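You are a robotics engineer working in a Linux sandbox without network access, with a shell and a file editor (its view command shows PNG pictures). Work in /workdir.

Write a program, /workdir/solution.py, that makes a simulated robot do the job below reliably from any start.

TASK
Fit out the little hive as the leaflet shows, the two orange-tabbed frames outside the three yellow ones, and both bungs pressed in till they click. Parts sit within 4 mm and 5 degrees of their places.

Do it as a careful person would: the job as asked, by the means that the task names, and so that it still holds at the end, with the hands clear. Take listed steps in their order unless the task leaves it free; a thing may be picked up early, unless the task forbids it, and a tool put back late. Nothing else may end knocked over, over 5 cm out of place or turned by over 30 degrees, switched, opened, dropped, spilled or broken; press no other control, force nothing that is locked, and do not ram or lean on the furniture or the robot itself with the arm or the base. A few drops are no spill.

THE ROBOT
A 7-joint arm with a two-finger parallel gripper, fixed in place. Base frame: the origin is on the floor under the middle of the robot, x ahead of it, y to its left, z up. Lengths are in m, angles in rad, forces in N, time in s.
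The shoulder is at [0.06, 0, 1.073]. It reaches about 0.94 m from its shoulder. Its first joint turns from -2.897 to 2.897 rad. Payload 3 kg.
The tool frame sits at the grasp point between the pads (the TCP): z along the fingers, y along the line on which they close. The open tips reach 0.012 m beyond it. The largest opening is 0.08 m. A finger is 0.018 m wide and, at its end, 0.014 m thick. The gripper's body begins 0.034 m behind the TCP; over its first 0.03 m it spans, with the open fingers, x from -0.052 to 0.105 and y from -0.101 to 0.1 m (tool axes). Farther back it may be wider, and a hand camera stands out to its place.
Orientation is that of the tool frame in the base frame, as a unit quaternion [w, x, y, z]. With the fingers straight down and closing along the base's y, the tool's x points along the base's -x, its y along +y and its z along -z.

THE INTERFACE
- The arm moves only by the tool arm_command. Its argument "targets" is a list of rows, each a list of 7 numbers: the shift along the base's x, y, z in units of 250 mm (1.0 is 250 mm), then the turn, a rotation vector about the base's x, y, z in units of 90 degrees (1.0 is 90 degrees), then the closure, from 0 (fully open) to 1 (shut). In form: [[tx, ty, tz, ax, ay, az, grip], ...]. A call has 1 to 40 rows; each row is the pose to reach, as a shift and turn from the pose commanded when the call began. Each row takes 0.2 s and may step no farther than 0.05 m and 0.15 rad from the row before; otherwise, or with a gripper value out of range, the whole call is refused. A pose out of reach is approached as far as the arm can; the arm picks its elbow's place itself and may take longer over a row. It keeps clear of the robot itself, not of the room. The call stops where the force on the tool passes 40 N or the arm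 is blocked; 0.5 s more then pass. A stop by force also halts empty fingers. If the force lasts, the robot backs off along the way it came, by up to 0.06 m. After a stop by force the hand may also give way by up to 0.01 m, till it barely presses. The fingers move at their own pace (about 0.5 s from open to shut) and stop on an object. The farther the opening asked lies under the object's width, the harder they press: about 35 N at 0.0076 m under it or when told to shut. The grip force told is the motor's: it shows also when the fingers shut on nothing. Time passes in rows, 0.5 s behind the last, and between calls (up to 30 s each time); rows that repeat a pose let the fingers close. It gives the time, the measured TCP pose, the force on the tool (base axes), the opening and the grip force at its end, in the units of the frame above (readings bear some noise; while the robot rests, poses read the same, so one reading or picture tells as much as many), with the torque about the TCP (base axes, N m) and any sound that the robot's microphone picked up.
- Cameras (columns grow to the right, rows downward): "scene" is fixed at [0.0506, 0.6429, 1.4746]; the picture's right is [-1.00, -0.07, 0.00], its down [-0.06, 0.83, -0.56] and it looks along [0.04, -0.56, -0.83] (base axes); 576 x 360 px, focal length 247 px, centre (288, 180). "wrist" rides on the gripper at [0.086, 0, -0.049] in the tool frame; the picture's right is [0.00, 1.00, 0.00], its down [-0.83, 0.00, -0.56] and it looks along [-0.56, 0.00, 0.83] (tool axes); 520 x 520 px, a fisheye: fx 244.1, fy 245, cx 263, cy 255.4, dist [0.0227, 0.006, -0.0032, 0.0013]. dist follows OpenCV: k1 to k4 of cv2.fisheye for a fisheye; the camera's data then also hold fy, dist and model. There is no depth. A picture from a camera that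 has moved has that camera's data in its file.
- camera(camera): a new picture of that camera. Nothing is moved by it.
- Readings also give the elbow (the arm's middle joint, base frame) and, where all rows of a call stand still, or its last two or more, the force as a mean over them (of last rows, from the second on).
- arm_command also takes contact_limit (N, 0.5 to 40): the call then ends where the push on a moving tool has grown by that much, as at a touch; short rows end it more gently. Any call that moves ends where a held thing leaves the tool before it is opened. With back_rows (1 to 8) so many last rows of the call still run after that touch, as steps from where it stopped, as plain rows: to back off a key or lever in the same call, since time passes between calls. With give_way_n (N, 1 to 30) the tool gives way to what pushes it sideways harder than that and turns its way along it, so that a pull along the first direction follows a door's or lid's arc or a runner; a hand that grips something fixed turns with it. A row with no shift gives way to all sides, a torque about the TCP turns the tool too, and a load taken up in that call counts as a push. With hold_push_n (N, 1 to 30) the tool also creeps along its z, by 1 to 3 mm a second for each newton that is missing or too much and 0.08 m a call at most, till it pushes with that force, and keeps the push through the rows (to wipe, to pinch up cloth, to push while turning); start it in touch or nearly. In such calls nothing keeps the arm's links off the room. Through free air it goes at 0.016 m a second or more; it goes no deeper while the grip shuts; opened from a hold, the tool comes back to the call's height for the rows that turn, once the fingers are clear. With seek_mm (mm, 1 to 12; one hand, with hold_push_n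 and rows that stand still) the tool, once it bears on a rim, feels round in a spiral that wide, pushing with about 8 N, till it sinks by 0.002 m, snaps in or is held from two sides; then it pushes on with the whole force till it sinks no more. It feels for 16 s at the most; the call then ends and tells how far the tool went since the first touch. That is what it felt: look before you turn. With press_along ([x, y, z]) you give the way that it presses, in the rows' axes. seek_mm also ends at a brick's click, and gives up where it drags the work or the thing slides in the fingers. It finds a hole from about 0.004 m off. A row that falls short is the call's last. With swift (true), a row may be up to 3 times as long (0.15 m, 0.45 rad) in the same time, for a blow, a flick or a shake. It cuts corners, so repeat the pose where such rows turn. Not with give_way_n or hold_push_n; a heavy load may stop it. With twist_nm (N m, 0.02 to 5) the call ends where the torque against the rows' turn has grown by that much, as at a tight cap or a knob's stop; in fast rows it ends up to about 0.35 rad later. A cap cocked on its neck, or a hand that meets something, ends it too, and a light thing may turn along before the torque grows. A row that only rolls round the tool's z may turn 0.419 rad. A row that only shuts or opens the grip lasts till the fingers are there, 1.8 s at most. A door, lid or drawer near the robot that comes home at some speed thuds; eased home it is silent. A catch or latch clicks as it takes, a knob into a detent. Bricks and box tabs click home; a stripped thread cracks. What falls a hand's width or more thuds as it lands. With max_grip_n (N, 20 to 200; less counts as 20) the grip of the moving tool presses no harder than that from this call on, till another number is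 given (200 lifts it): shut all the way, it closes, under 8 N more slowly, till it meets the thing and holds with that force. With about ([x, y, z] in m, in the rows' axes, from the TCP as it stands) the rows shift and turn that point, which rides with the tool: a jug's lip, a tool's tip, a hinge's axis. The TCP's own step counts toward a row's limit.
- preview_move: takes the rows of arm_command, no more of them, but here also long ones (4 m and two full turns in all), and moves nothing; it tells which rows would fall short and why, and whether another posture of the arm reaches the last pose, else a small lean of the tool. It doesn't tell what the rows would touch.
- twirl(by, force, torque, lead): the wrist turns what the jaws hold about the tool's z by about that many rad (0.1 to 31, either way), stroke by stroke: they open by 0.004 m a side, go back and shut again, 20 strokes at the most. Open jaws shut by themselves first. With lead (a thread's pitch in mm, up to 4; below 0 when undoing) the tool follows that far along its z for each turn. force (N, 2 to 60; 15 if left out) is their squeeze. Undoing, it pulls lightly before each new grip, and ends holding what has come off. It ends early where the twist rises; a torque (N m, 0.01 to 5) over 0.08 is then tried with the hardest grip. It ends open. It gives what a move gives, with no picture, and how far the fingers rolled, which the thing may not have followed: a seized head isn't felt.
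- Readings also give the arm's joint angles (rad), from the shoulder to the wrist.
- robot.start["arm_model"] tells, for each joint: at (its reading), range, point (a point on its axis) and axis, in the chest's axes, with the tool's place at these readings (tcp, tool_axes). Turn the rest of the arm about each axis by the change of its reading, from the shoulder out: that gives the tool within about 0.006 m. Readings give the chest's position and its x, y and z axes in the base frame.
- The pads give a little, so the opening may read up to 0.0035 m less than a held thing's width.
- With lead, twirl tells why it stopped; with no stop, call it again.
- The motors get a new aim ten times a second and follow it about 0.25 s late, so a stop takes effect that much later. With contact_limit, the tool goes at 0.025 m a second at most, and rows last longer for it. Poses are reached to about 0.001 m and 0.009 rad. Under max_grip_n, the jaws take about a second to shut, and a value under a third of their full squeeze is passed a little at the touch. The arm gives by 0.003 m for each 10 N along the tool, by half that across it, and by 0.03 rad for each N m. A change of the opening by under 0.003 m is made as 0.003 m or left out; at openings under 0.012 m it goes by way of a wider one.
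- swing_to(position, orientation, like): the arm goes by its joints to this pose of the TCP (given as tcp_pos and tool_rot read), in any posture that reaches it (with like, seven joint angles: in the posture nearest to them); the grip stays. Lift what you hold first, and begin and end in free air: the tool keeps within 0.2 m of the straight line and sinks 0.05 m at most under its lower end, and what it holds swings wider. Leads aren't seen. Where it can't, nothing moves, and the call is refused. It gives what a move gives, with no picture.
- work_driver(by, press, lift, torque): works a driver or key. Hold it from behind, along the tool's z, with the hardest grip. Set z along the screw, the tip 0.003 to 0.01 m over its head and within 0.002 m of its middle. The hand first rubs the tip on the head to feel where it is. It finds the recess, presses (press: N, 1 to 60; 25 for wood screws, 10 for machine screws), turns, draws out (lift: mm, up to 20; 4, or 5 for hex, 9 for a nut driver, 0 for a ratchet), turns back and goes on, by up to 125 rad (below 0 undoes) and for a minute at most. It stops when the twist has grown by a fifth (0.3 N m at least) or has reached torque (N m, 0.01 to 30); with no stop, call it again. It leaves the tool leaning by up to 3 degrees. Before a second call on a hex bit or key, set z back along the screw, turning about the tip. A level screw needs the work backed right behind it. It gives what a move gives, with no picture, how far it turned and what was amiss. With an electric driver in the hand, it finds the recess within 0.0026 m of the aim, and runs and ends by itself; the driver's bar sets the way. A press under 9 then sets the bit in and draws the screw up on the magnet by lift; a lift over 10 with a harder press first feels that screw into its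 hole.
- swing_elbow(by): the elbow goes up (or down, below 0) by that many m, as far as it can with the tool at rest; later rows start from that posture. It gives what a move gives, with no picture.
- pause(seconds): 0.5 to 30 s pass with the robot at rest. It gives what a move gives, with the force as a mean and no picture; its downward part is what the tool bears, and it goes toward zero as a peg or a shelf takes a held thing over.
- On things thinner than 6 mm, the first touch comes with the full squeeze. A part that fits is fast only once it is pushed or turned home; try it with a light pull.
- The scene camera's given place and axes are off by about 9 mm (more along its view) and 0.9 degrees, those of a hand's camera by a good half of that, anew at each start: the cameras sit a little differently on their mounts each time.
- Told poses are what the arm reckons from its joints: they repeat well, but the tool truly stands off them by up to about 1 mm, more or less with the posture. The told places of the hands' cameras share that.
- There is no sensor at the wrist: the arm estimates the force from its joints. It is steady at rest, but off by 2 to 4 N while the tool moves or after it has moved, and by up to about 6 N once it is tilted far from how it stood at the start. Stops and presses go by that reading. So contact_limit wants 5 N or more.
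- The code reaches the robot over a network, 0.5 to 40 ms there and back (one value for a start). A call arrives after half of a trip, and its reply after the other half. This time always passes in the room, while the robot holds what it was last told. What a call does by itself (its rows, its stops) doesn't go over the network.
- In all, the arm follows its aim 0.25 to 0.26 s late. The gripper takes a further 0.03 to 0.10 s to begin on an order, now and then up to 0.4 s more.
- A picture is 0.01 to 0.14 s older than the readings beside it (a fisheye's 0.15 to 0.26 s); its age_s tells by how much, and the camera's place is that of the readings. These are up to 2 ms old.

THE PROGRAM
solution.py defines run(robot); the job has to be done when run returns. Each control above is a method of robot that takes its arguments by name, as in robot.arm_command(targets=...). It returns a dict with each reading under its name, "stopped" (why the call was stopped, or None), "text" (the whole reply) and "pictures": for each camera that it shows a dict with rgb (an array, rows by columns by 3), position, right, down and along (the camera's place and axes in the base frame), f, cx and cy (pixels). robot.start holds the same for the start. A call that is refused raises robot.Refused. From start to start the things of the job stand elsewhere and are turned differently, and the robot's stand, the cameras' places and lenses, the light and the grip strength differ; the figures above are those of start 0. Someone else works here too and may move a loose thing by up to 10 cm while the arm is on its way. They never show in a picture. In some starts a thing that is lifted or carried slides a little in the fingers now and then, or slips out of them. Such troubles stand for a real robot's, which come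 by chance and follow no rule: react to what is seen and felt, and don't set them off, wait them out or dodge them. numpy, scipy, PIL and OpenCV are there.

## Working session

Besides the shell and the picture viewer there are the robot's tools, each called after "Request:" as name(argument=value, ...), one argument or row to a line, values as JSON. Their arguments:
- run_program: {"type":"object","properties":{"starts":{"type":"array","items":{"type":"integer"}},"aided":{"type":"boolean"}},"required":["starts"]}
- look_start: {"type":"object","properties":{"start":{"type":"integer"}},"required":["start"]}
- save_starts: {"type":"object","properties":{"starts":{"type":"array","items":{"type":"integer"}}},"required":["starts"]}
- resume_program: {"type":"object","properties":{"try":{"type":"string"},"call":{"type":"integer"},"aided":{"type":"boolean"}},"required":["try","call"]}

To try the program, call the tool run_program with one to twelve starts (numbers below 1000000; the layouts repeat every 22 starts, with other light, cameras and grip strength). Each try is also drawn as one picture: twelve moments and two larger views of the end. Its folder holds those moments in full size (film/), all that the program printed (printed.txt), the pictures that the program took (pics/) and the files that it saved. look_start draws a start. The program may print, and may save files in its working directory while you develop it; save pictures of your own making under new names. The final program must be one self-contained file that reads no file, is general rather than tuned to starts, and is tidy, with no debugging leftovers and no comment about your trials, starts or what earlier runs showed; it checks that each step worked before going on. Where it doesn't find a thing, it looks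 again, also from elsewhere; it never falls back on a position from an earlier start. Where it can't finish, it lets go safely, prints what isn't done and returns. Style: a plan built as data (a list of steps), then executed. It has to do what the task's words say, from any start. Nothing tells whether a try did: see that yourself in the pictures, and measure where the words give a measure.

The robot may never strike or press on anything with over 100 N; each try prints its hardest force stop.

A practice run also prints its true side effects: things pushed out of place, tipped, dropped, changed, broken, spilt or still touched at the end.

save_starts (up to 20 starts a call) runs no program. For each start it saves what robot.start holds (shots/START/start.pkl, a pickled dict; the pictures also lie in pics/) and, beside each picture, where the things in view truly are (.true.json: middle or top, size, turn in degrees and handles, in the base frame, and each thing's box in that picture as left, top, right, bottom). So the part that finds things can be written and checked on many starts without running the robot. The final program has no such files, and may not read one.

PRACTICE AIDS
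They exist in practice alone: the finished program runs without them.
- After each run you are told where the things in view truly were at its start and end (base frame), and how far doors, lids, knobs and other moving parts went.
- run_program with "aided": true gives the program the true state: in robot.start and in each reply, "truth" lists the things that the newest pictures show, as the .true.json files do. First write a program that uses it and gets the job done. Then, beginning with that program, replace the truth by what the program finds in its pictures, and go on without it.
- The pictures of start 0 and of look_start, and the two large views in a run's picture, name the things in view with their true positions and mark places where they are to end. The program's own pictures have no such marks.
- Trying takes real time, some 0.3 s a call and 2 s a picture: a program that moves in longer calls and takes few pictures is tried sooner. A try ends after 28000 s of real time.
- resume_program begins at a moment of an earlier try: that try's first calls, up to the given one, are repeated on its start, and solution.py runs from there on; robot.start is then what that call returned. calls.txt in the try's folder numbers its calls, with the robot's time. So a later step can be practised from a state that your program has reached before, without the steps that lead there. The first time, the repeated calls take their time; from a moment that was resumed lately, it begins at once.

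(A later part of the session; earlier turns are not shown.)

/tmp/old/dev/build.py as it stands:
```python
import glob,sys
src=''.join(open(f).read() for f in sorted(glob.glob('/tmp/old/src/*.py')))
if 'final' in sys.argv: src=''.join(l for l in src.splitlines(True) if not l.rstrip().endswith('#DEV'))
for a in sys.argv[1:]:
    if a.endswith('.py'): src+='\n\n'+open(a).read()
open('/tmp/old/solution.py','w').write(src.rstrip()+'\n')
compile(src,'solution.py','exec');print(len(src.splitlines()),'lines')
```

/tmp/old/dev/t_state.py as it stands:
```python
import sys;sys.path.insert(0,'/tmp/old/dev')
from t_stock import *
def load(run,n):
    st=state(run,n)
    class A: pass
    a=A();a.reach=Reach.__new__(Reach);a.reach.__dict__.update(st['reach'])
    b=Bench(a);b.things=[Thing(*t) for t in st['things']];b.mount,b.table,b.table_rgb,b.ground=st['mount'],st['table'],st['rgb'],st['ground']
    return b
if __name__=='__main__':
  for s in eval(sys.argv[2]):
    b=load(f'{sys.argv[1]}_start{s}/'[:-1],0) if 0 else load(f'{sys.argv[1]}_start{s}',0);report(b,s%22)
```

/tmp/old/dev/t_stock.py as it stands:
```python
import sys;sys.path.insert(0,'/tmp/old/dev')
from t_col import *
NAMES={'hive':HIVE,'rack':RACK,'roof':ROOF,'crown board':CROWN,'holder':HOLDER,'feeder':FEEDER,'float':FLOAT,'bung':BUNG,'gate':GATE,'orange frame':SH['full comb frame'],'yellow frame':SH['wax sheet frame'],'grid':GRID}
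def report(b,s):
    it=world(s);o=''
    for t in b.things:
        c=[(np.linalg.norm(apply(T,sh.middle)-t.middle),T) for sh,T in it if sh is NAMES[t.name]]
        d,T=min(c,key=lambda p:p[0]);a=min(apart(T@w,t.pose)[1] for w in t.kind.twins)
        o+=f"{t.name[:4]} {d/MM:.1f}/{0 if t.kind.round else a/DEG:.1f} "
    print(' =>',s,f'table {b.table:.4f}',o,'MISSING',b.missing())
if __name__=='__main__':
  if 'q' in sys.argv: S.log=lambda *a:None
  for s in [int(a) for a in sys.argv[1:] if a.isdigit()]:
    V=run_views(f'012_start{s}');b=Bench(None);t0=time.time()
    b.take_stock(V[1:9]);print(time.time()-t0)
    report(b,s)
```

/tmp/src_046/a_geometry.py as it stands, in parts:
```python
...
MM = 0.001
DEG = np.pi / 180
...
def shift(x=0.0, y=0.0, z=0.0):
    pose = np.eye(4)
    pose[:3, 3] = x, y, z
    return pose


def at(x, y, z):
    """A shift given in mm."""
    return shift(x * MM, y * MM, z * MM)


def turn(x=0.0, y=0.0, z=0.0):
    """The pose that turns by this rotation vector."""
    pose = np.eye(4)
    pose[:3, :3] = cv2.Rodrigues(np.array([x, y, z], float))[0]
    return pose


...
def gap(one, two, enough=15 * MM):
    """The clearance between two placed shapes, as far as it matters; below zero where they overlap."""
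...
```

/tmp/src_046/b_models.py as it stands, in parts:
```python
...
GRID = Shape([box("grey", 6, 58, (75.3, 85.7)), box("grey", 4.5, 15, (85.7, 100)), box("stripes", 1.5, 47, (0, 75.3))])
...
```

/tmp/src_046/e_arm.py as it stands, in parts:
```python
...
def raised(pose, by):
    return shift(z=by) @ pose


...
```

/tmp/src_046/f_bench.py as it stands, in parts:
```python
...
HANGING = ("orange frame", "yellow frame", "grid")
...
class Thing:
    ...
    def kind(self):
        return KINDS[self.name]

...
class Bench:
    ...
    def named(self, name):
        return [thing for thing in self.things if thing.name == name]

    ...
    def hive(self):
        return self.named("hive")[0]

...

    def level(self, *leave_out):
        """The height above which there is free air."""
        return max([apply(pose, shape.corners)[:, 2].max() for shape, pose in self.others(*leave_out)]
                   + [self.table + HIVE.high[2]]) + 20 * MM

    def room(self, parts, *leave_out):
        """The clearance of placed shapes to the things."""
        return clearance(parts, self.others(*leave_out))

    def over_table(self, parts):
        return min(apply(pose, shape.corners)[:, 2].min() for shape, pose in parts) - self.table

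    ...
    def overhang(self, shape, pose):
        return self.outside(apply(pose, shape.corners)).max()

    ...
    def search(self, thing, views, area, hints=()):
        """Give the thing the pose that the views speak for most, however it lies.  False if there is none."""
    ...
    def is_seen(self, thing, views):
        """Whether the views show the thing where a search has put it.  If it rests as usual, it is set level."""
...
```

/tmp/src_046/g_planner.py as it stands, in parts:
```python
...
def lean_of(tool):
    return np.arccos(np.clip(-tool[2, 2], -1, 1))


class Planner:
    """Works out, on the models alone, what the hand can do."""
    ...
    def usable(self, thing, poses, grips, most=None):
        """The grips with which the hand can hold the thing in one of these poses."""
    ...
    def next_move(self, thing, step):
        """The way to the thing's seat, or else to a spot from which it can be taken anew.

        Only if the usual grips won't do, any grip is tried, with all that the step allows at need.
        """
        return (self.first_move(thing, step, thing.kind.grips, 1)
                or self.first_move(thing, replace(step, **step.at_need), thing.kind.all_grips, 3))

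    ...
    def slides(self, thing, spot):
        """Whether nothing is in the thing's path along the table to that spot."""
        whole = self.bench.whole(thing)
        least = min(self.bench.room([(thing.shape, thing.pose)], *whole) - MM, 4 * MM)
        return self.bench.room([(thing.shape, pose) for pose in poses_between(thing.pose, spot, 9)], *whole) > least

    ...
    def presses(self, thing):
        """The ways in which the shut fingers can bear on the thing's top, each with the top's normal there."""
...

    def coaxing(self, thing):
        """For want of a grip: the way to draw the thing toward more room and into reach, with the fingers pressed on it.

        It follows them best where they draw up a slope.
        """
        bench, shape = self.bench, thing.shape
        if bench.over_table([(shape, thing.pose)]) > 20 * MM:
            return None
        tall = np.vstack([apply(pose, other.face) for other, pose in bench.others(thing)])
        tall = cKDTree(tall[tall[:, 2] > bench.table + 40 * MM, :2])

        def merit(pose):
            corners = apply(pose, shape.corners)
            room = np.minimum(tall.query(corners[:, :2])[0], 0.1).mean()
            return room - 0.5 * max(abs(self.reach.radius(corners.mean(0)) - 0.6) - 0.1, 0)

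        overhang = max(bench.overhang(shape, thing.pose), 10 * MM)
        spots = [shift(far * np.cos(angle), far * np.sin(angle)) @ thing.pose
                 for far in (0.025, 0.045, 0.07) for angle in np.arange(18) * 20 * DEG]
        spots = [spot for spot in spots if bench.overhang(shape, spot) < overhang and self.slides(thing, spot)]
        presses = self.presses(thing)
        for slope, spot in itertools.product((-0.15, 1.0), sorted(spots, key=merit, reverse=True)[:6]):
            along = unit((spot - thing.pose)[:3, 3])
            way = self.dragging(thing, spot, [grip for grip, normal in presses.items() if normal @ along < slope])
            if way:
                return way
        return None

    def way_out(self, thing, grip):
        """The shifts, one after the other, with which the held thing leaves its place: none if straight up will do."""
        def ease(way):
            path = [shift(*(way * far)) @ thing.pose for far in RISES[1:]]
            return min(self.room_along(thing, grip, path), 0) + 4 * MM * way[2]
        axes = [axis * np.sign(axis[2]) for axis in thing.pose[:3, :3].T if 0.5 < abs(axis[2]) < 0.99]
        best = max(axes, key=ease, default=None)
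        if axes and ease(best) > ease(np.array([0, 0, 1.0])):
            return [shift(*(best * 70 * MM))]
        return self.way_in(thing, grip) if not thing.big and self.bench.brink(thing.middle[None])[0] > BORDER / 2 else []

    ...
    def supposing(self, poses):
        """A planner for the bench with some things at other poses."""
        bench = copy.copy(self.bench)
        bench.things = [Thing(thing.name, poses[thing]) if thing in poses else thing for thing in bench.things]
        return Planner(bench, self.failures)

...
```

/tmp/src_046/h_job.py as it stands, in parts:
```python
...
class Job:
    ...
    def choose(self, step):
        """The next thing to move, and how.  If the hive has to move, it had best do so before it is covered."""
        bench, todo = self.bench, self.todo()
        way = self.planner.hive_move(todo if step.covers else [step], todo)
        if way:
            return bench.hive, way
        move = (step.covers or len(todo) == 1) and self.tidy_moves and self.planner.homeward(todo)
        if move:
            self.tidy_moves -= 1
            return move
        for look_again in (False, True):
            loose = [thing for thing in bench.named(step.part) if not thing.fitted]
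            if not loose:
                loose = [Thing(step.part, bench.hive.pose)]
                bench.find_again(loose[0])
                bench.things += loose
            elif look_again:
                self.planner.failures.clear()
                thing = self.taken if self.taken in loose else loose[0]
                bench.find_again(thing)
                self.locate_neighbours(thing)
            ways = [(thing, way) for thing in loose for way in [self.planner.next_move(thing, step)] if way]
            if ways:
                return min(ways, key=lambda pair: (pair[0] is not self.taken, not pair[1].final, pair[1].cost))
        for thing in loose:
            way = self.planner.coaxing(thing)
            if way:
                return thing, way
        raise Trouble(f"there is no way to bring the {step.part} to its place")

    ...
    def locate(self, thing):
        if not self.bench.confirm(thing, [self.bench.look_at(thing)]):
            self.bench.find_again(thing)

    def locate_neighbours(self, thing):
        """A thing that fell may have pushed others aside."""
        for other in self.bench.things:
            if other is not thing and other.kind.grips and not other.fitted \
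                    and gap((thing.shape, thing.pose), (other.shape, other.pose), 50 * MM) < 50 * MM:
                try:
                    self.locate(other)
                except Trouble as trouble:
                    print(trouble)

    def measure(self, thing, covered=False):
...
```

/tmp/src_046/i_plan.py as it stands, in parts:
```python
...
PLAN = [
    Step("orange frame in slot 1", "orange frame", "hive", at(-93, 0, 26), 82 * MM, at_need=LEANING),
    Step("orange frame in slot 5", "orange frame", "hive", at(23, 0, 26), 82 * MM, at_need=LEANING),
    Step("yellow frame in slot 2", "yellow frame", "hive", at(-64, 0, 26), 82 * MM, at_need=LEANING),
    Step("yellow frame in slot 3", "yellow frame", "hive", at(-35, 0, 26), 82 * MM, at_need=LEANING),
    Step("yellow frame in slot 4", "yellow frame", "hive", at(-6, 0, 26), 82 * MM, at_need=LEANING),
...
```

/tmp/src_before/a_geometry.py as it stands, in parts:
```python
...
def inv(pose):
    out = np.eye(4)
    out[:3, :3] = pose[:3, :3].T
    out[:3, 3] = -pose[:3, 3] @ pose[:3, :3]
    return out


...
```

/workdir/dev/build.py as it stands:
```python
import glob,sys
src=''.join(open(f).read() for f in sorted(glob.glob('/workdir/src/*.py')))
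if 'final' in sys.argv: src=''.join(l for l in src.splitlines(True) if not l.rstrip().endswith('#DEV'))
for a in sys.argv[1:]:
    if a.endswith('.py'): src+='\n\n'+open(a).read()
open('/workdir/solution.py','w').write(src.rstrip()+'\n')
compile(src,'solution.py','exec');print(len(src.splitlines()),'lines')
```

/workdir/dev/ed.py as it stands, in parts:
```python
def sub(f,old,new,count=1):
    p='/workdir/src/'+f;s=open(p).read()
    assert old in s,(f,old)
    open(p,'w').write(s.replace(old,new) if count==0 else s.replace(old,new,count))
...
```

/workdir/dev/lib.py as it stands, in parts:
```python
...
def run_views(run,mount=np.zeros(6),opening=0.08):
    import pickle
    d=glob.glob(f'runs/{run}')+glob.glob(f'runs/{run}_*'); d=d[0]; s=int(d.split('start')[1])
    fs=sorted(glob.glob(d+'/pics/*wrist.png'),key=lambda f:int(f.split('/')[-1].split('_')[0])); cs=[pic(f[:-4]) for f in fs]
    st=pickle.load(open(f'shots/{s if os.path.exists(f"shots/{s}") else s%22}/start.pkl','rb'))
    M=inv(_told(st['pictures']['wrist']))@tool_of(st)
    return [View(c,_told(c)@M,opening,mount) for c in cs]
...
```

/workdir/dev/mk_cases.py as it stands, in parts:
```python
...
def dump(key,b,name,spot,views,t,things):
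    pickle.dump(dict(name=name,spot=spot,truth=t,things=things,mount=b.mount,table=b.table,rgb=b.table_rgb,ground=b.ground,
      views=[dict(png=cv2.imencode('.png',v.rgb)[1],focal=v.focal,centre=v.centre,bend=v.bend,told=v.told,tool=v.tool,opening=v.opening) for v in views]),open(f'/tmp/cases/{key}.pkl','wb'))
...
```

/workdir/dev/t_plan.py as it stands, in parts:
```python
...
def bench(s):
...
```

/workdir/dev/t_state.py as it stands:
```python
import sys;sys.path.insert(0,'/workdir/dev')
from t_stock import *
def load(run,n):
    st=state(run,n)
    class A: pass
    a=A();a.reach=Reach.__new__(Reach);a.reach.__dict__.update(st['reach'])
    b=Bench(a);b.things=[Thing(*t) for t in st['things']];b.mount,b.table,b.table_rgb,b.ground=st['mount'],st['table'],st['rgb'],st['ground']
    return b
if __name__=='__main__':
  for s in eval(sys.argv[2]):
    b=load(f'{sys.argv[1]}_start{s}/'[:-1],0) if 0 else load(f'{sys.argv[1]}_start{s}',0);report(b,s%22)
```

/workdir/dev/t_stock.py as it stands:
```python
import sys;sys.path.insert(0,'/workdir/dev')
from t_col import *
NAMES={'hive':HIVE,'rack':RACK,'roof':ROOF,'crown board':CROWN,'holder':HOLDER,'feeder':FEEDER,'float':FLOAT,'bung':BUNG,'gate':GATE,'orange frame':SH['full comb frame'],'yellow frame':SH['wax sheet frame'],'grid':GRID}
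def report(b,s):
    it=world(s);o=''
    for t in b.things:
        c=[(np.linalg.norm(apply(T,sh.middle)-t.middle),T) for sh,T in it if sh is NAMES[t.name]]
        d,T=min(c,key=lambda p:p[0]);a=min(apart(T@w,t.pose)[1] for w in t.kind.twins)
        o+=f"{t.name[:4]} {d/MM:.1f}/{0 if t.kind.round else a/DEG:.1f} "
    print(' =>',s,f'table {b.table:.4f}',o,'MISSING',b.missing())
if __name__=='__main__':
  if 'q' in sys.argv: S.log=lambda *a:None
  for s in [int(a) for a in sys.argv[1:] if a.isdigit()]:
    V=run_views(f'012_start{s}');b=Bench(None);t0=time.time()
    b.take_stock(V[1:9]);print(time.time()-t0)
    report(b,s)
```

View /workdir/runs/047_start125/film.png

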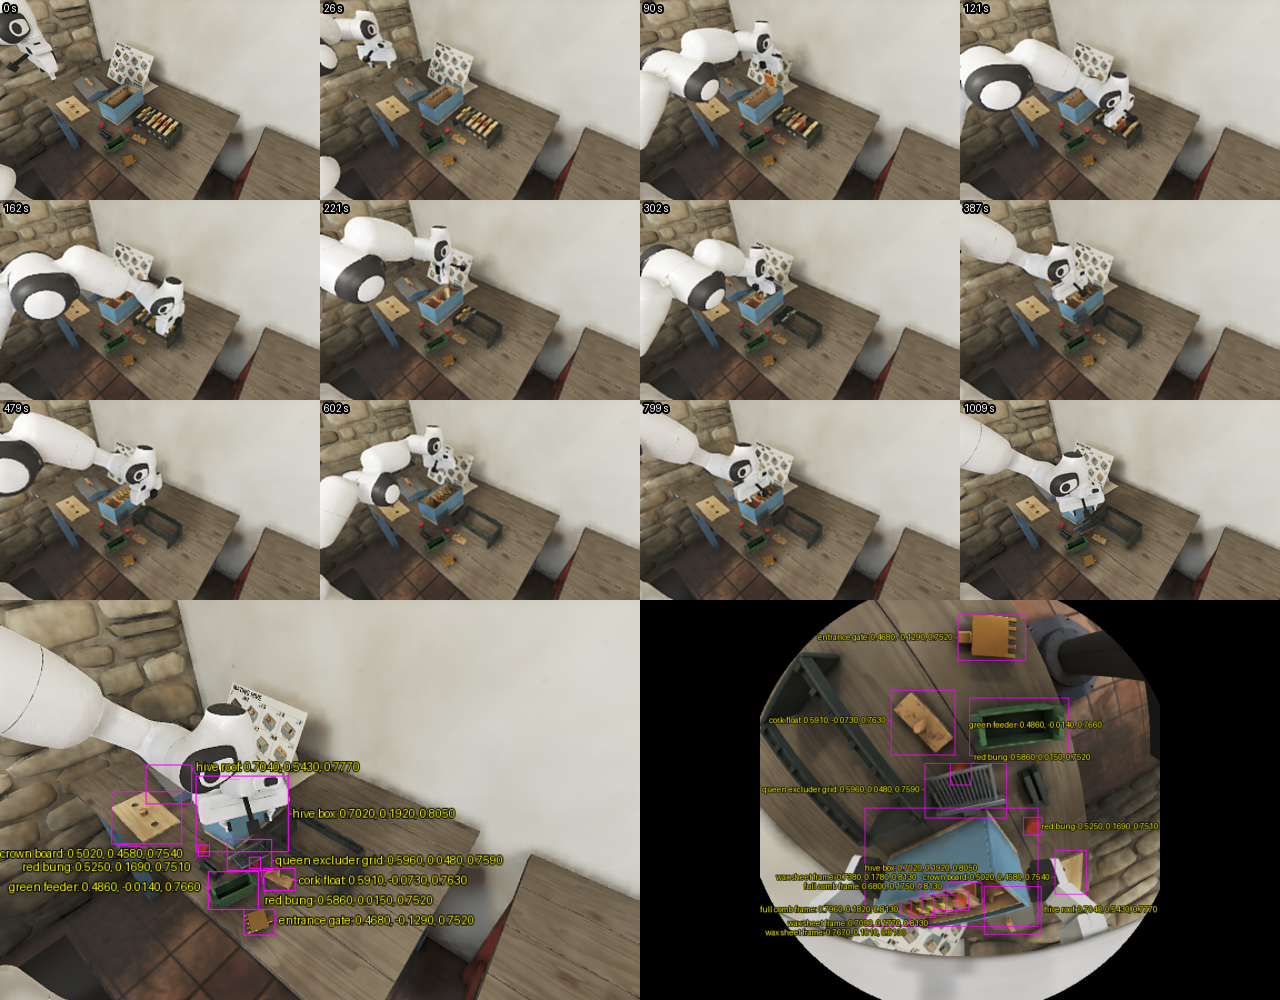

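```bash
cd /workdir; cat > dev/t_125b.py <<'E'
import sys;sys.path.insert(0,'/workdir/dev')
from t_state import *
import pickle,glob
b=load('045_start125',5);b.home=b.hive.pose
g=b.named('grid')[0]
if not os.path.exists('/tmp/g125.pkl'):
    V=run_views('047_start125',b.mount)
    f=b.named('feeder')[0];f.pose=f.pose@at(5.8,0.2,0)@turn(z=-6.9*DEG)
    views=V[-12:-4]
    print(b.search(g,views,np.array([(0.5,-0.05),(0.7,0.15)])),b.is_seen(g,views),g.middle)
    pickle.dump([t.pose for t in b.things],open('/tmp/g125.pkl','wb'))
for t,p in zip(b.things,pickle.load(open('/tmp/g125.pkl','rb'))): t.pose=p
p=Planner(b)
print('usable',len(p.usable(g,[g.pose],g.kind.all_grips)))
print('over',b.over_table([(GRID,g.pose)]),'room',b.room([(GRID,g.pose)],g))
spots=[(far,a,shift(far*np.cos(a*DEG),far*np.sin(a*DEG))@g.pose) for far in (0.025,0.045,0.07) for a in range(0,360,20)]
print([(f,a) for f,a,s in spots if p.slides(g,s)])
print('presses',len(p.presses(g)))
w=p.coaxing(g);print(w and ((w.goal-g.pose)[:3,3],(g.pose@w.grip.pose)[:3,3]))
for t in b.things: print(t.name,round(gap((GRID,g.pose),(t.shape,t.pose))/MM,1))
E
OMP_NUM_THREADS=1 python3 dev/t_125b.py
```

```text
True True [0.59543579 0.04913081 0.75806548]
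usable 0
over 0.0006642601809878634 room -2.4218381491122876e-05
[(0.025, 180)]
presses 986
(array([-2.50000000e-02,  3.03576608e-18,  0.00000000e+00]), array([0.56388063, 0.01310958, 0.78746998]))
hive -0.0
crown board 15.0
roof 15.0
orange frame 15.0
orange frame 15.0
yellow frame 15.0
yellow frame 15.0
yellow frame 15.0
grid -0.0
feeder 15.0
float 15.0
bung 1.3
bung 15.0
holder 15.0
gate 15.0
rack 1.7
```

```bash
cd /workdir; python3 - <<'E'
import sys;sys.path.insert(0,'dev')
from ed import *
sub('g_planner.py','''    def way_out(self, thing, grip):
''','''    def shoving(self, thing):
        """The way to coax a thing that is hemmed in, if the small loose parts next to it may be pushed along."""
        small = [other for other in self.bench.neighbours(thing, 12 * MM) if not other.big and other.name not in HANGING]
        return self.supposing({other: raised(other.pose, -1) for other in small}).coaxing(thing) if small else None

    def way_out(self, thing, grip):
''')
sub('f_bench.py','''    def level(self, *leave_out):
''','''    def neighbours(self, thing, within):
        """The loose things close to this one."""
        return [other for other in self.things if other is not thing and other.kind.grips and not other.fitted
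                and gap((thing.shape, thing.pose), (other.shape, other.pose), within) < within]

    def level(self, *leave_out):
''')
sub('h_job.py','''        """A thing that fell may have pushed others aside."""
        for other in self.bench.things:
            if other is not thing and other.kind.grips and not other.fitted \\
                    and gap((thing.shape, thing.pose), (other.shape, other.pose), 50 * MM) < 50 * MM:
                try:
                    self.locate(other)
                except Trouble as trouble:
                    print(trouble)
''','''        """A thing that fell or was coaxed may have pushed others aside."""
        for other in self.bench.neighbours(thing, 50 * MM):
            try:
                self.locate(other)
            except Trouble as trouble:
                print(trouble)
''')
sub('h_job.py','''            way = self.planner.coaxing(thing)
''','''            way = self.planner.coaxing(thing) or self.planner.shoving(thing)
''')
E
cat >> dev/t_125b.py <<'E'
print('---')
for k in range(5):
    t0=time.time()
    w=p.next_move(g,PLAN[5])
    if w: print('move',w.final,w.grip.width,w.goal[:3,3]);break
    w=p.shoving(g) if k==0 else (p.coaxing(g) or p.shoving(g))
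    print(w and ((w.goal-g.pose)[:3,3],(g.pose@w.grip.pose)[:3,3],lean_of(g.pose@w.grip.pose)/DEG),time.time()-t0)
    if not w: break
    for o in b.neighbours(g,.005):
        if o.name=='bung': o.pose=w.goal@inv(g.pose)@o.pose
    g.pose=w.goal
E
OMP_NUM_THREADS=1 python3 dev/t_125b.py | sed -n '/---/,$p'; grep -n "def gap" -A22 src/a_geometry.py
```

```text
---
(array([-0.02349232, -0.0085505 ,  0.        ]), array([0.58823409, 0.00660773, 0.78914725]), np.float64(19.999999999999954)) 5.517908573150635
(array([0.025, 0.   , 0.   ]), array([ 0.58681236, -0.00865764,  0.78656772]), np.float64(0.0)) 5.736466884613037
(array([-2.50000000e-02,  3.46944695e-18,  0.00000000e+00]), array([ 0.61698292, -0.00575315,  0.78656772]), np.float64(0.0)) 5.765873670578003
(array([0.025, 0.   , 0.   ]), array([ 0.58681236, -0.00865764,  0.78656772]), np.float64(0.0)) 5.883521318435669
(array([-2.50000000e-02,  3.46944695e-18,  0.00000000e+00]), array([ 0.61698292, -0.00575315,  0.78656772]), np.float64(0.0)) 5.999569892883301
206:def gap(one, two, enough=15 * MM):
207-    """The clearance between two placed shapes, as far as it matters; below zero where they overlap."""
208-    (a, pose_a), (b, pose_b) = one, two
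209-    least = enough
210-    if np.linalg.norm(apply(pose_a, a.middle) - apply(pose_b, b.middle)) < a.radius + b.radius + enough:
211-        b_in_a = inv(pose_a) @ pose_b
212-        corners = apply(b_in_a, b.corners)
213-        if (corners.min(0) < a.high + enough).all() and (corners.max(0) > a.low - enough).all():
214-            for shape, points in ((a, apply(b_in_a, b.outline)), (b, apply(inv(b_in_a), a.corners))):
215-                points = points[((points > shape.low - enough) & (points < shape.high + enough)).all(1)]
216-                least = min(least, shape.distance(points).min(initial=enough))
217-    return least
218-
219-
220-def clearance(parts, others):
221-    return min([gap(part, other) for part in parts for other in others], default=1.0)
222-
223-
```

```bash
cd /workdir; python3 - <<'E'
import sys;sys.path.insert(0,'dev')
from ed import *
sub('g_planner.py','''    def shoving(self, thing):
        """The way to coax a thing that is hemmed in, if the small loose parts next to it may be pushed along."""
        small = [other for other in self.bench.neighbours(thing, 12 * MM) if not other.big and other.name not in HANGING]
        return self.supposing({other: raised(other.pose, -1) for other in small}).coaxing(thing) if small else None
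''','''    def freeing(self, thing):
        """The way to coax a thing into more room, at need with small loose parts pushed along; else to any other spot."""
        small = [other for other in self.bench.neighbours(thing, 70 * MM) if not other.big and other.name not in HANGING]
        cleared = self.supposing({other: raised(other.pose, -1) for other in small})
        return self.coaxing(thing, 4 * MM) or cleared.coaxing(thing, 4 * MM) or self.coaxing(thing, -1)
''')
sub('g_planner.py','''    def coaxing(self, thing):
''','''    def coaxing(self, thing, gain):
''')
sub('g_planner.py','''        spots = [spot for spot in spots if bench.overhang(shape, spot) < overhang and self.slides(thing, spot)]
''','''        spots = [spot for spot in spots if merit(spot) > merit(thing.pose) + gain
                 and bench.overhang(shape, spot) < overhang and self.slides(thing, spot)]
''')
sub('h_job.py','''self.planner.coaxing(thing) or self.planner.shoving(thing)''','''self.planner.freeing(thing)''')
E
sed -i 's/w=p.shoving(g) if k==0 else (p.coaxing(g) or p.shoving(g))/w=p.freeing(g)/; s/w=p.coaxing(g);/w=None;/' dev/t_125b.py
python3 - <<'E'
s=open('/workdir/dev/t_125b.py').read()
s=s.replace("""    for o in b.neighbours(g,.005):
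        if o.name=='bung': o.pose=w.goal@inv(g.pose)@o.pose
    g.pose=w.goal
""","""    d=w.goal@inv(g.pose);g.pose=w.goal
    for o in b.neighbours(g,.002):
        if not o.big: o.pose=d@o.pose;print('pushed',o.name)
""")
open('/workdir/dev/t_125b.py','w').write(s)
E
OMP_NUM_THREADS=1 python3 dev/t_125b.py | sed -n '/---/,$p'; grep -n "coaxing" dev/*.py | head
```

```text
---
(array([-2.50000000e-02,  3.03576608e-18,  0.00000000e+00]), array([0.56388063, 0.01310958, 0.78746998]), np.float64(0.0)) 5.3721604347229
pushed bung
(array([-0.01215537, -0.06893654,  0.        ]), array([0.56709082, 0.00801146, 0.78679276]), np.float64(0.0)) 5.672706604003906
pushed feeder
pushed float
pushed bung
(array([-0.01215537, -0.06893654,  0.        ]), array([0.56350103, 0.00708453, 0.77022523]), np.float64(0.0)) 5.68629264831543
pushed feeder
pushed float
pushed bung
(array([-0.00781417, -0.04431635,  0.        ]), array([ 0.552634  , -0.05957187,  0.77022523]), np.float64(0.0)) 5.513316869735718
pushed feeder
pushed bung
pushed gate
(array([-0.01215537,  0.06893654,  0.        ]), array([ 0.54481983, -0.10388821,  0.77022523]), np.float64(0.0)) 6.2015111446380615
dev/t_moved.py:13:            t0=time.time();w=P.coaxing(th)
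dev/t_spots.py:7:        w=P.next_move(th,st) or P.coaxing(th)
dev/x_coax.py:15:                way = P.coaxing(thing)
```

```bash
cd /workdir; rm -rf src; cp -r /tmp/src_046 src; python3 dev/build.py final; python3 dev/lint.py; cp solution.py /tmp/solution_final2.py; head -30 solution.py; grep -n "open(\|pickle\|#DEV\|log(" solution.py
```

```text
2313 lines
unused def run
attrs never read []
unused local __init__ solid
sus 712 # log(red/green), log(blue/green) and log(green), each against the table's; then how much they vary.
sus 737 light = np.log(view.image.mean(2) + 8)
sus 740 logs = np.log((view.image / table_rgb + 0.05) / 1.05)
"""Fit out the little hive as its leaflet shows.

The hand camera is calibrated on the spot, and every thing is found by fitting
a model of its edges to the pictures.  Grips are chosen by checking reach and
clearance against those models.  The job itself is the list PLAN near the end.
"""
import copy
import itertools
from dataclasses import dataclass, field, replace
from functools import cached_property

import cv2
import numpy as np
from numpy.linalg import inv
from scipy.ndimage import distance_transform_cdt, gaussian_filter
from scipy.optimize import least_squares
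from scipy.spatial import ConvexHull, cKDTree
from scipy.spatial.distance import cdist
from scipy.spatial.transform import Rotation

MM = 0.001
DEG = np.pi / 180


# ---------------------------------------------------------------- poses

def shift(x=0.0, y=0.0, z=0.0):
    pose = np.eye(4)
    pose[:3, 3] = x, y, z
    return pose
712:# log(red/green), log(blue/green) and log(green), each against the table's; then how much they vary.
737:        light = np.log(view.image.mean(2) + 8)
740:    logs = np.log((view.image / table_rgb + 0.05) / 1.05)
```

Request:
run_program(
  starts=[132,133,134,135,136,137,138,139,140,141],
)

```text
start 132: the program ran to its end; ended at 850 s after 415 calls; force stops 0; side effects: none; picture: runs/048_start132/film.png
truly, at the start (base frame, m): hive box middle [0.759, 0.25, 0.805], turned -3.0 degrees; full comb frame middle [0.755, -0.074, 0.797], turned -90.0 degrees; wax sheet frame middle [0.755, 0.04, 0.797], turned -90.0 degrees; wax sheet frame middle [0.755, -0.036, 0.797], turned -90.0 degrees; wax sheet frame middle [0.755, -0.15, 0.797], turned -90.0 degrees; full comb frame middle [0.755, -0.112, 0.797], turned -90.0 degrees; queen excluder grid middle [0.755, 0.002, 0.794], turned -90.0 degrees; green feeder middle [0.619, 0.045, 0.766], turned -127.0 degrees; cork float middle [0.569, -0.111, 0.763], turned 32.0 degrees; entrance gate middle [0.524, 0.234, 0.752], turned 4.0 degrees; crown board middle [0.576, 0.543, 0.754], turned -103.0 degrees; hive roof middle [0.779, 0.512, 0.777], turned -96.0 degrees; red bung middle [0.586, 0.234, 0.751], turned -172.0 degrees; red bung middle [0.542, 0.32, 0.751], turned 178.0 degrees
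truly, at the end (base frame, m): hive box middle [0.76, 0.25, 0.805], turned -3.0 degrees; hive roof middle [0.761, 0.266, 0.896], turned 177.0 degrees; hive leaflet middle [1.043, 0.517, 0.873], turned -86.0 degrees
roof on top: the roof is no longer where it was
The hive is fitted out.

start 133: the program ran to its end; ended at 923 s after 425 calls; force stops 0; side effects: none; picture: runs/048_start133/film.png
truly, at the start (base frame, m): hive box middle [0.711, 0.224, 0.805], turned -88.0 degrees; full comb frame middle [0.705, -0.124, 0.797], turned -90.0 degrees; wax sheet frame middle [0.705, -0.01, 0.797], turned -90.0 degrees; wax sheet frame middle [0.705, -0.086, 0.797], turned -90.0 degrees; wax sheet frame middle [0.705, -0.2, 0.797], turned -90.0 degrees; full comb frame middle [0.705, -0.162, 0.797], turned -90.0 degrees; queen excluder grid middle [0.705, -0.048, 0.794], turned -90.0 degrees; green feeder middle [0.525, -0.04, 0.766], turned -90.0 degrees; cork float middle [0.582, -0.214, 0.763], turned 106.0 degrees; entrance gate middle [0.557, 0.034, 0.752], turned -26.0 degrees; crown board middle [0.516, 0.54, 0.754], turned -82.0 degrees; hive roof middle [0.703, 0.519, 0.777], turned -87.0 degrees; red bung middle [0.478, 0.221, 0.751], turned 95.0 degrees; red bung middle [0.675, 0.042, 0.751], turned -69.0 degrees
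truly, at the end (base frame, m): hive box middle [0.711, 0.222, 0.805], turned -90.0 degrees; entrance gate middle [0.643, 0.222, 0.787], turned -90.0 degrees; hive roof middle [0.727, 0.222, 0.896], turned -90.0 degrees; hive leaflet middle [0.948, 0.498, 0.873], turned -92.0 degrees
feeder behind the grid: the fingers missed the feeder
The hive is fitted out.

start 134: the program ran to its end; ended at 747 s after 366 calls; force stops 0; side effects: none; picture: runs/048_start134/film.png
truly, at the start (base frame, m): hive box middle [0.78, 0.138, 0.805], turned 30.0 degrees; full comb frame middle [0.805, -0.174, 0.797], turned -90.0 degrees; wax sheet frame middle [0.805, -0.06, 0.797], turned -90.0 degrees; wax sheet frame middle [0.805, -0.136, 0.797], turned -90.0 degrees; wax sheet frame middle [0.805, -0.25, 0.797], turned -90.0 degrees; full comb frame middle [0.805, -0.212, 0.797], turned -90.0 degrees; queen excluder grid middle [0.805, -0.098, 0.794], turned -90.0 degrees; green feeder middle [0.635, -0.081, 0.766], turned 153.0 degrees; cork float middle [0.679, -0.246, 0.763], turned 30.0 degrees; entrance gate middle [0.573, 0.249, 0.752], turned 166.0 degrees; crown board middle [0.599, 0.505, 0.754], turned -89.0 degrees; hive roof middle [0.806, 0.483, 0.777], turned -102.0 degrees; red bung middle [0.541, -0.023, 0.751], turned 3.0 degrees; red bung middle [0.579, -0.192, 0.751], turned -128.0 degrees
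truly, at the end (base frame, m): hive box middle [0.782, 0.14, 0.805], turned 30.0 degrees; entrance gate middle [0.815, 0.081, 0.787], turned 30.0 degrees; hive roof middle [0.774, 0.154, 0.896], turned -150.0 degrees; hive leaflet middle [1.075, 0.326, 0.873], turned -82.0 degrees
The hive is fitted out.

start 135: the program ran to its end; ended at 765 s after 389 calls; force stops 1, the hardest at 40 N; side effects: none; picture: runs/048_start135/film.png
truly, at the start (base frame, m): hive box middle [0.751, 0.115, 0.805], turned 8.0 degrees; full comb frame middle [0.755, -0.174, 0.797], turned -90.0 degrees; wax sheet frame middle [0.755, -0.06, 0.797], turned -90.0 degrees; wax sheet frame middle [0.755, -0.136, 0.797], turned -90.0 degrees; wax sheet frame middle [0.755, -0.25, 0.797], turned -90.0 degrees; full comb frame middle [0.755, -0.212, 0.797], turned -90.0 degrees; queen excluder grid middle [0.755, -0.098, 0.794], turned -90.0 degrees; green feeder middle [0.63, -0.141, 0.766], turned 35.0 degrees; cork float middle [0.535, -0.27, 0.763], turned -157.0 degrees; entrance gate middle [0.539, 0.174, 0.752], turned -11.0 degrees; crown board middle [0.555, 0.471, 0.754], turned 77.0 degrees; hive roof middle [0.746, 0.448, 0.777], turned -91.0 degrees; red bung middle [0.482, 0.064, 0.751], turned -96.0 degrees; red bung middle [0.532, -0.025, 0.751], turned -148.0 degrees
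truly, at the end (base frame, m): hive box middle [0.753, 0.116, 0.805], turned 8.0 degrees; hive roof middle [0.75, 0.131, 0.896], turned -172.0 degrees; hive leaflet middle [0.977, 0.456, 0.873], turned -94.0 degrees
roof on top: the roof is no longer where it was
The hive is fitted out.

start 136: the program ran to its end; ended at 1193 s after 578 calls; force stops 0; side effects: none; picture: runs/048_start136/film.png
truly, at the start (base frame, m): hive box middle [0.686, 0.118, 0.805], turned 177.0 degrees; full comb frame middle [0.705, -0.124, 0.797], turned -90.0 degrees; wax sheet frame middle [0.705, -0.01, 0.797], turned -90.0 degrees; wax sheet frame middle [0.705, -0.086, 0.797], turned -90.0 degrees; wax sheet frame middle [0.705, -0.2, 0.797], turned -90.0 degrees; full comb frame middle [0.705, -0.162, 0.797], turned -90.0 degrees; queen excluder grid middle [0.705, -0.048, 0.794], turned -90.0 degrees; green feeder middle [0.553, -0.052, 0.766], turned 117.0 degrees; cork float middle [0.549, -0.153, 0.763], turned 121.0 degrees; entrance gate middle [0.502, 0.275, 0.752], turned 12.0 degrees; crown board middle [0.512, 0.481, 0.754], turned -94.0 degrees; hive roof middle [0.713, 0.544, 0.777], turned -76.0 degrees; red bung middle [0.656, 0.273, 0.751], turned 111.0 degrees; red bung middle [0.595, 0.285, 0.751], turned 163.0 degrees
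truly, at the end (base frame, m): hive box middle [0.684, 0.118, 0.805], turned 177.0 degrees; entrance gate middle [0.687, 0.185, 0.787], turned 176.0 degrees; hive roof middle [0.684, 0.102, 0.896], turned -3.0 degrees; hive leaflet middle [0.978, 0.372, 0.873], turned -97.0 degrees
float in the feeder: the fingers missed the float
float in the feeder: stopped in row 5: the held thing left the tool; the commanded pose is now the measured one
crown board on the hive: stopped in row 7: the held thing left the tool; the commanded pose is now the measured one
The hive is fitted out.

start 137: the program ran to its end; ended at 808 s after 393 calls; force stops 0; side effects: none; picture: runs/048_start137/film.png
truly, at the start (base frame, m): hive box middle [0.673, 0.308, 0.805], turned -90.0 degrees; full comb frame middle [0.705, -0.024, 0.797], turned -90.0 degrees; wax sheet frame middle [0.705, 0.09, 0.797], turned -90.0 degrees; wax sheet frame middle [0.705, 0.014, 0.797], turned -90.0 degrees; wax sheet frame middle [0.705, -0.1, 0.797], turned -90.0 degrees; full comb frame middle [0.705, -0.062, 0.797], turned -90.0 degrees; queen excluder grid middle [0.705, 0.052, 0.794], turned -90.0 degrees; green feeder middle [0.572, -0.105, 0.766], turned -164.0 degrees; cork float middle [0.592, 0.117, 0.763], turned -144.0 degrees; entrance gate middle [0.517, 0.139, 0.749], turned -112.0 degrees; crown board middle [0.51, 0.597, 0.754], turned 83.0 degrees; hive roof middle [0.719, 0.619, 0.777], turned -97.0 degrees; red bung middle [0.471, 0.025, 0.751], turned -23.0 degrees; red bung middle [0.448, 0.298, 0.751], turned 22.0 degrees
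truly, at the end (base frame, m): hive box middle [0.674, 0.308, 0.805], turned -90.0 degrees; entrance gate middle [0.606, 0.306, 0.787], turned -90.0 degrees; hive roof middle [0.689, 0.308, 0.896], turned -90.0 degrees; hive leaflet middle [0.985, 0.457, 0.873], turned -94.0 degrees
feeder behind the grid: the fingers missed the feeder
The hive is fitted out.

start 138: the program ran to its end; ended at 887 s after 413 calls; force stops 0; side effects: none; picture: runs/048_start138/film.png
truly, at the start (base frame, m): hive box middle [0.695, 0.145, 0.805], turned -164.0 degrees; full comb frame middle [0.705, -0.124, 0.797], turned -90.0 degrees; wax sheet frame middle [0.705, -0.01, 0.797], turned -90.0 degrees; wax sheet frame middle [0.705, -0.086, 0.797], turned -90.0 degrees; wax sheet frame middle [0.705, -0.2, 0.797], turned -90.0 degrees; full comb frame middle [0.705, -0.162, 0.797], turned -90.0 degrees; queen excluder grid middle [0.705, -0.048, 0.794], turned -90.0 degrees; green feeder middle [0.533, -0.055, 0.766], turned -174.0 degrees; cork float middle [0.58, -0.19, 0.763], turned -42.0 degrees; entrance gate middle [0.441, 0.146, 0.752], turned -10.0 degrees; crown board middle [0.504, 0.589, 0.754], turned 89.0 degrees; hive roof middle [0.713, 0.496, 0.777], turned 74.0 degrees; red bung middle [0.49, 0.394, 0.751], turned -1.0 degrees; red bung middle [0.515, 0.342, 0.751], turned 4.0 degrees
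truly, at the end (base frame, m): hive box middle [0.693, 0.144, 0.805], turned -164.0 degrees; hive roof middle [0.696, 0.128, 0.896], turned -164.0 degrees
feeder behind the grid: stopped in row 5: the held thing left the tool; the commanded pose is now the measured one
The hive is fitted out.

start 139: the program ran to its end; ended at 824 s after 416 calls; force stops 0; side effects: none; picture: runs/048_start139/film.png
truly, at the start (base frame, m): hive box middle [0.731, 0.205, 0.805], turned -83.0 degrees; full comb frame middle [0.705, -0.074, 0.797], turned -90.0 degrees; wax sheet frame middle [0.705, 0.04, 0.797], turned -90.0 degrees; wax sheet frame middle [0.705, -0.036, 0.797], turned -90.0 degrees; wax sheet frame middle [0.705, -0.15, 0.797], turned -90.0 degrees; full comb frame middle [0.705, -0.112, 0.797], turned -90.0 degrees; queen excluder grid middle [0.705, 0.002, 0.794], turned -90.0 degrees; green feeder middle [0.524, 0.063, 0.766], turned -88.0 degrees; cork float middle [0.537, -0.067, 0.763], turned 24.0 degrees; entrance gate middle [0.488, 0.15, 0.768], turned 84.0 degrees; crown board middle [0.548, 0.485, 0.754], turned -90.0 degrees; hive roof middle [0.745, 0.504, 0.777], turned -98.0 degrees; red bung middle [0.463, 0.304, 0.751], turned 44.0 degrees; red bung middle [0.453, -0.029, 0.751], turned -132.0 degrees
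truly, at the end (base frame, m): hive box middle [0.732, 0.205, 0.805], turned -83.0 degrees; entrance gate middle [0.665, 0.196, 0.787], turned -83.0 degrees; hive roof middle [0.749, 0.205, 0.896], turned -83.0 degrees; hive leaflet middle [0.98, 0.46, 0.873], turned -95.0 degrees
orange frame in slot 5: stopped in row 4: the held thing left the tool; the commanded pose is now the measured one
crown board on the hive: stopped in row 5: the held thing left the tool; the commanded pose is now the measured one
The hive is fitted out.

start 140: the program ran to its end; ended at 836 s after 399 calls; force stops 0; side effects: none; picture: runs/048_start140/film.png
truly, at the start (base frame, m): hive box middle [0.788, 0.199, 0.805], turned -88.0 degrees; full comb frame middle [0.755, -0.124, 0.797], turned -90.0 degrees; wax sheet frame middle [0.755, -0.01, 0.797], turned -90.0 degrees; wax sheet frame middle [0.755, -0.086, 0.797], turned -90.0 degrees; wax sheet frame middle [0.755, -0.2, 0.797], turned -90.0 degrees; full comb frame middle [0.755, -0.162, 0.797], turned -90.0 degrees; queen excluder grid middle [0.755, -0.048, 0.794], turned -90.0 degrees; green feeder middle [0.644, -0.185, 0.766], turned -177.0 degrees; cork float middle [0.874, -0.314, 0.763], turned 21.0 degrees; entrance gate middle [0.59, 0.131, 0.752], turned -127.0 degrees; crown board middle [0.536, 0.39, 0.754], turned 83.0 degrees; hive roof middle [0.721, 0.547, 0.777], turned -92.0 degrees; red bung middle [0.589, 0.024, 0.751], turned -83.0 degrees; red bung middle [0.598, -0.054, 0.751], turned -111.0 degrees
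truly, at the end (base frame, m): hive box middle [0.788, 0.199, 0.805], turned -88.0 degrees; entrance gate middle [0.72, 0.197, 0.787], turned -88.0 degrees; hive roof middle [0.803, 0.198, 0.896], turned -89.0 degrees; hive leaflet middle [1.017, 0.333, 0.873], turned -90.0 degrees
first bung pressed in: the fingers missed the bung
The hive is fitted out.

start 141: the program ran to its end; ended at 773 s after 377 calls; force stops 0; side effects: none; picture: runs/048_start141/film.png
truly, at the start (base frame, m): hive box middle [0.716, 0.305, 0.805], turned 80.0 degrees; full comb frame middle [0.705, -0.024, 0.797], turned -90.0 degrees; wax sheet frame middle [0.705, 0.09, 0.797], turned -90.0 degrees; wax sheet frame middle [0.705, 0.014, 0.797], turned -90.0 degrees; wax sheet frame middle [0.705, -0.1, 0.797], turned -90.0 degrees; full comb frame middle [0.705, -0.062, 0.797], turned -90.0 degrees; queen excluder grid middle [0.705, 0.052, 0.794], turned -90.0 degrees; green feeder middle [0.528, 0.02, 0.766], turned -93.0 degrees; cork float middle [0.561, -0.092, 0.763], turned -165.0 degrees; entrance gate middle [0.51, 0.361, 0.752], turned -47.0 degrees; crown board middle [0.503, 0.571, 0.754], turned -86.0 degrees; hive roof middle [0.708, 0.617, 0.777], turned -78.0 degrees; red bung middle [0.565, 0.191, 0.751], turned -31.0 degrees; red bung middle [0.51, 0.118, 0.751], turned -80.0 degrees
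truly, at the end (base frame, m): hive box middle [0.716, 0.306, 0.805], turned 80.0 degrees; hive roof middle [0.702, 0.308, 0.896], turned -100.0 degrees; hive leaflet middle [0.957, 0.581, 0.873], turned -84.0 degrees
The hive is fitted out.
```

```bash
cd /workdir; cat dev/proof.py; cat dev/tail_pics.py; grep -n -i "stop\|force" runs/048_start135/calls.txt | head; tail -45 runs/048_start135/calls.txt; OMP_NUM_THREADS=1 python3 dev/proof.py 048
```

```text
"""per try: the picture that shows the filled hive best, and the last that shows the closed crown board"""
import sys,glob,numpy as np,cv2
tiles=[]
for d in sorted(glob.glob(f'runs/{sys.argv[1]}_start*'),key=lambda d:int(d.split('start')[1])):
    fs=sorted(glob.glob(d+'/pics/*wrist.png'));S=[]
    for f in fs:
        im=cv2.imread(f);h=cv2.cvtColor(im,cv2.COLOR_BGR2HSV).astype(int);H,Sa,V=h[...,0],h[...,1],h[...,2]
        blue=(H>90)&(H<115)&(Sa>70)&(V>80);green=(H>50)&(H<85)&(Sa>70)&(V>35);red=((H<4)|(H>170))&(Sa>140)&(V>90)
        yel=(H>22)&(H<33)&(Sa>140)&(V>150)
        c=np.zeros_like(blue);c[60:380,90:430]=1
        n,lab,st,cen=cv2.connectedComponentsWithStats(red.astype(np.uint8))
        reds=[s for s in st[1:,4] if s>250]
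        S.append(((green&c).sum(),(yel&c).sum(),len(reds),sum(reds),blue.sum()))
    S=np.array(S)
    k=[i for i in range(len(fs)) if S[i,0]>500 and S[i,1]>100][-1]
    k=max(range(k-5,k+1),key=lambda i:S[i,0]*(S[i,1]>100))
    j=[i for i in range(len(fs)) if S[i,2]==2 and S[i,3]>900 and S[i,4]>1500];j=j[-1] if j else len(fs)-1
    for i in (k,j):
        t=cv2.imread(fs[i])[20:440,50:470].copy();cv2.putText(t,d.split('start')[1]+':'+fs[i].split('/')[-1][:3],(5,20),0,.6,(0,255,255),2);tiles.append(t)
while len(tiles)%4: tiles.append(np.zeros_like(tiles[0]))
cv2.imwrite('dev/m.png',np.vstack([np.hstack(tiles[i:i+4]) for i in range(0,len(tiles),4)]))
import sys,glob,numpy as np,cv2
rows=[]
for s,a,b in eval(sys.argv[2]):
    fs=sorted(glob.glob(f'runs/{sys.argv[1]}_start{s}/pics/*wrist.png'));row=[]
    for f in fs[a:b or None]:
        t=cv2.resize(cv2.imread(f),(260,260),interpolation=cv2.INTER_AREA);cv2.putText(t,f"{s}:"+f.split('/')[-1][:3],(3,14),0,.45,(0,255,255),1);row.append(t)
    rows.append(np.hstack(row))
cv2.imwrite('dev/m.png',np.vstack(rows))
345 681.2 s arm_command
346 681.2 s camera
347 696.6 s swing_to
348 698.3 s arm_command
349 698.3 s camera
350 700.3 s arm_command
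351 700.3 s camera
352 701.8 s arm_command
353 704.1 s swing_to
354 705.6 s arm_command
355 705.6 s camera
356 706.4 s arm_command
357 711.3 s swing_to
358 712.8 s arm_command
359 712.8 s camera
360 713.7 s arm_command
361 717.0 s swing_to
362 718.5 s arm_command
363 718.5 s camera
364 719.2 s arm_command
365 724.1 s swing_to
366 725.7 s arm_command
367 725.7 s camera
368 727.1 s arm_command
369 731.5 s swing_to
370 733.2 s arm_command
371 733.2 s camera
372 734.3 s arm_command
373 735.2 s arm_command
374 739.9 s arm_command
375 743.0 s arm_command
376 743.0 s camera
377 744.8 s arm_command
378 750.1 s arm_command
379 750.1 s camera
380 751.1 s arm_command
381 752.0 s arm_command
382 753.1 s arm_command
383 758.1 s arm_command
384 760.0 s arm_command
385 761.3 s arm_command
386 762.4 s arm_command
387 762.4 s camera
388 763.6 s arm_command
389 764.7 s arm_command
```

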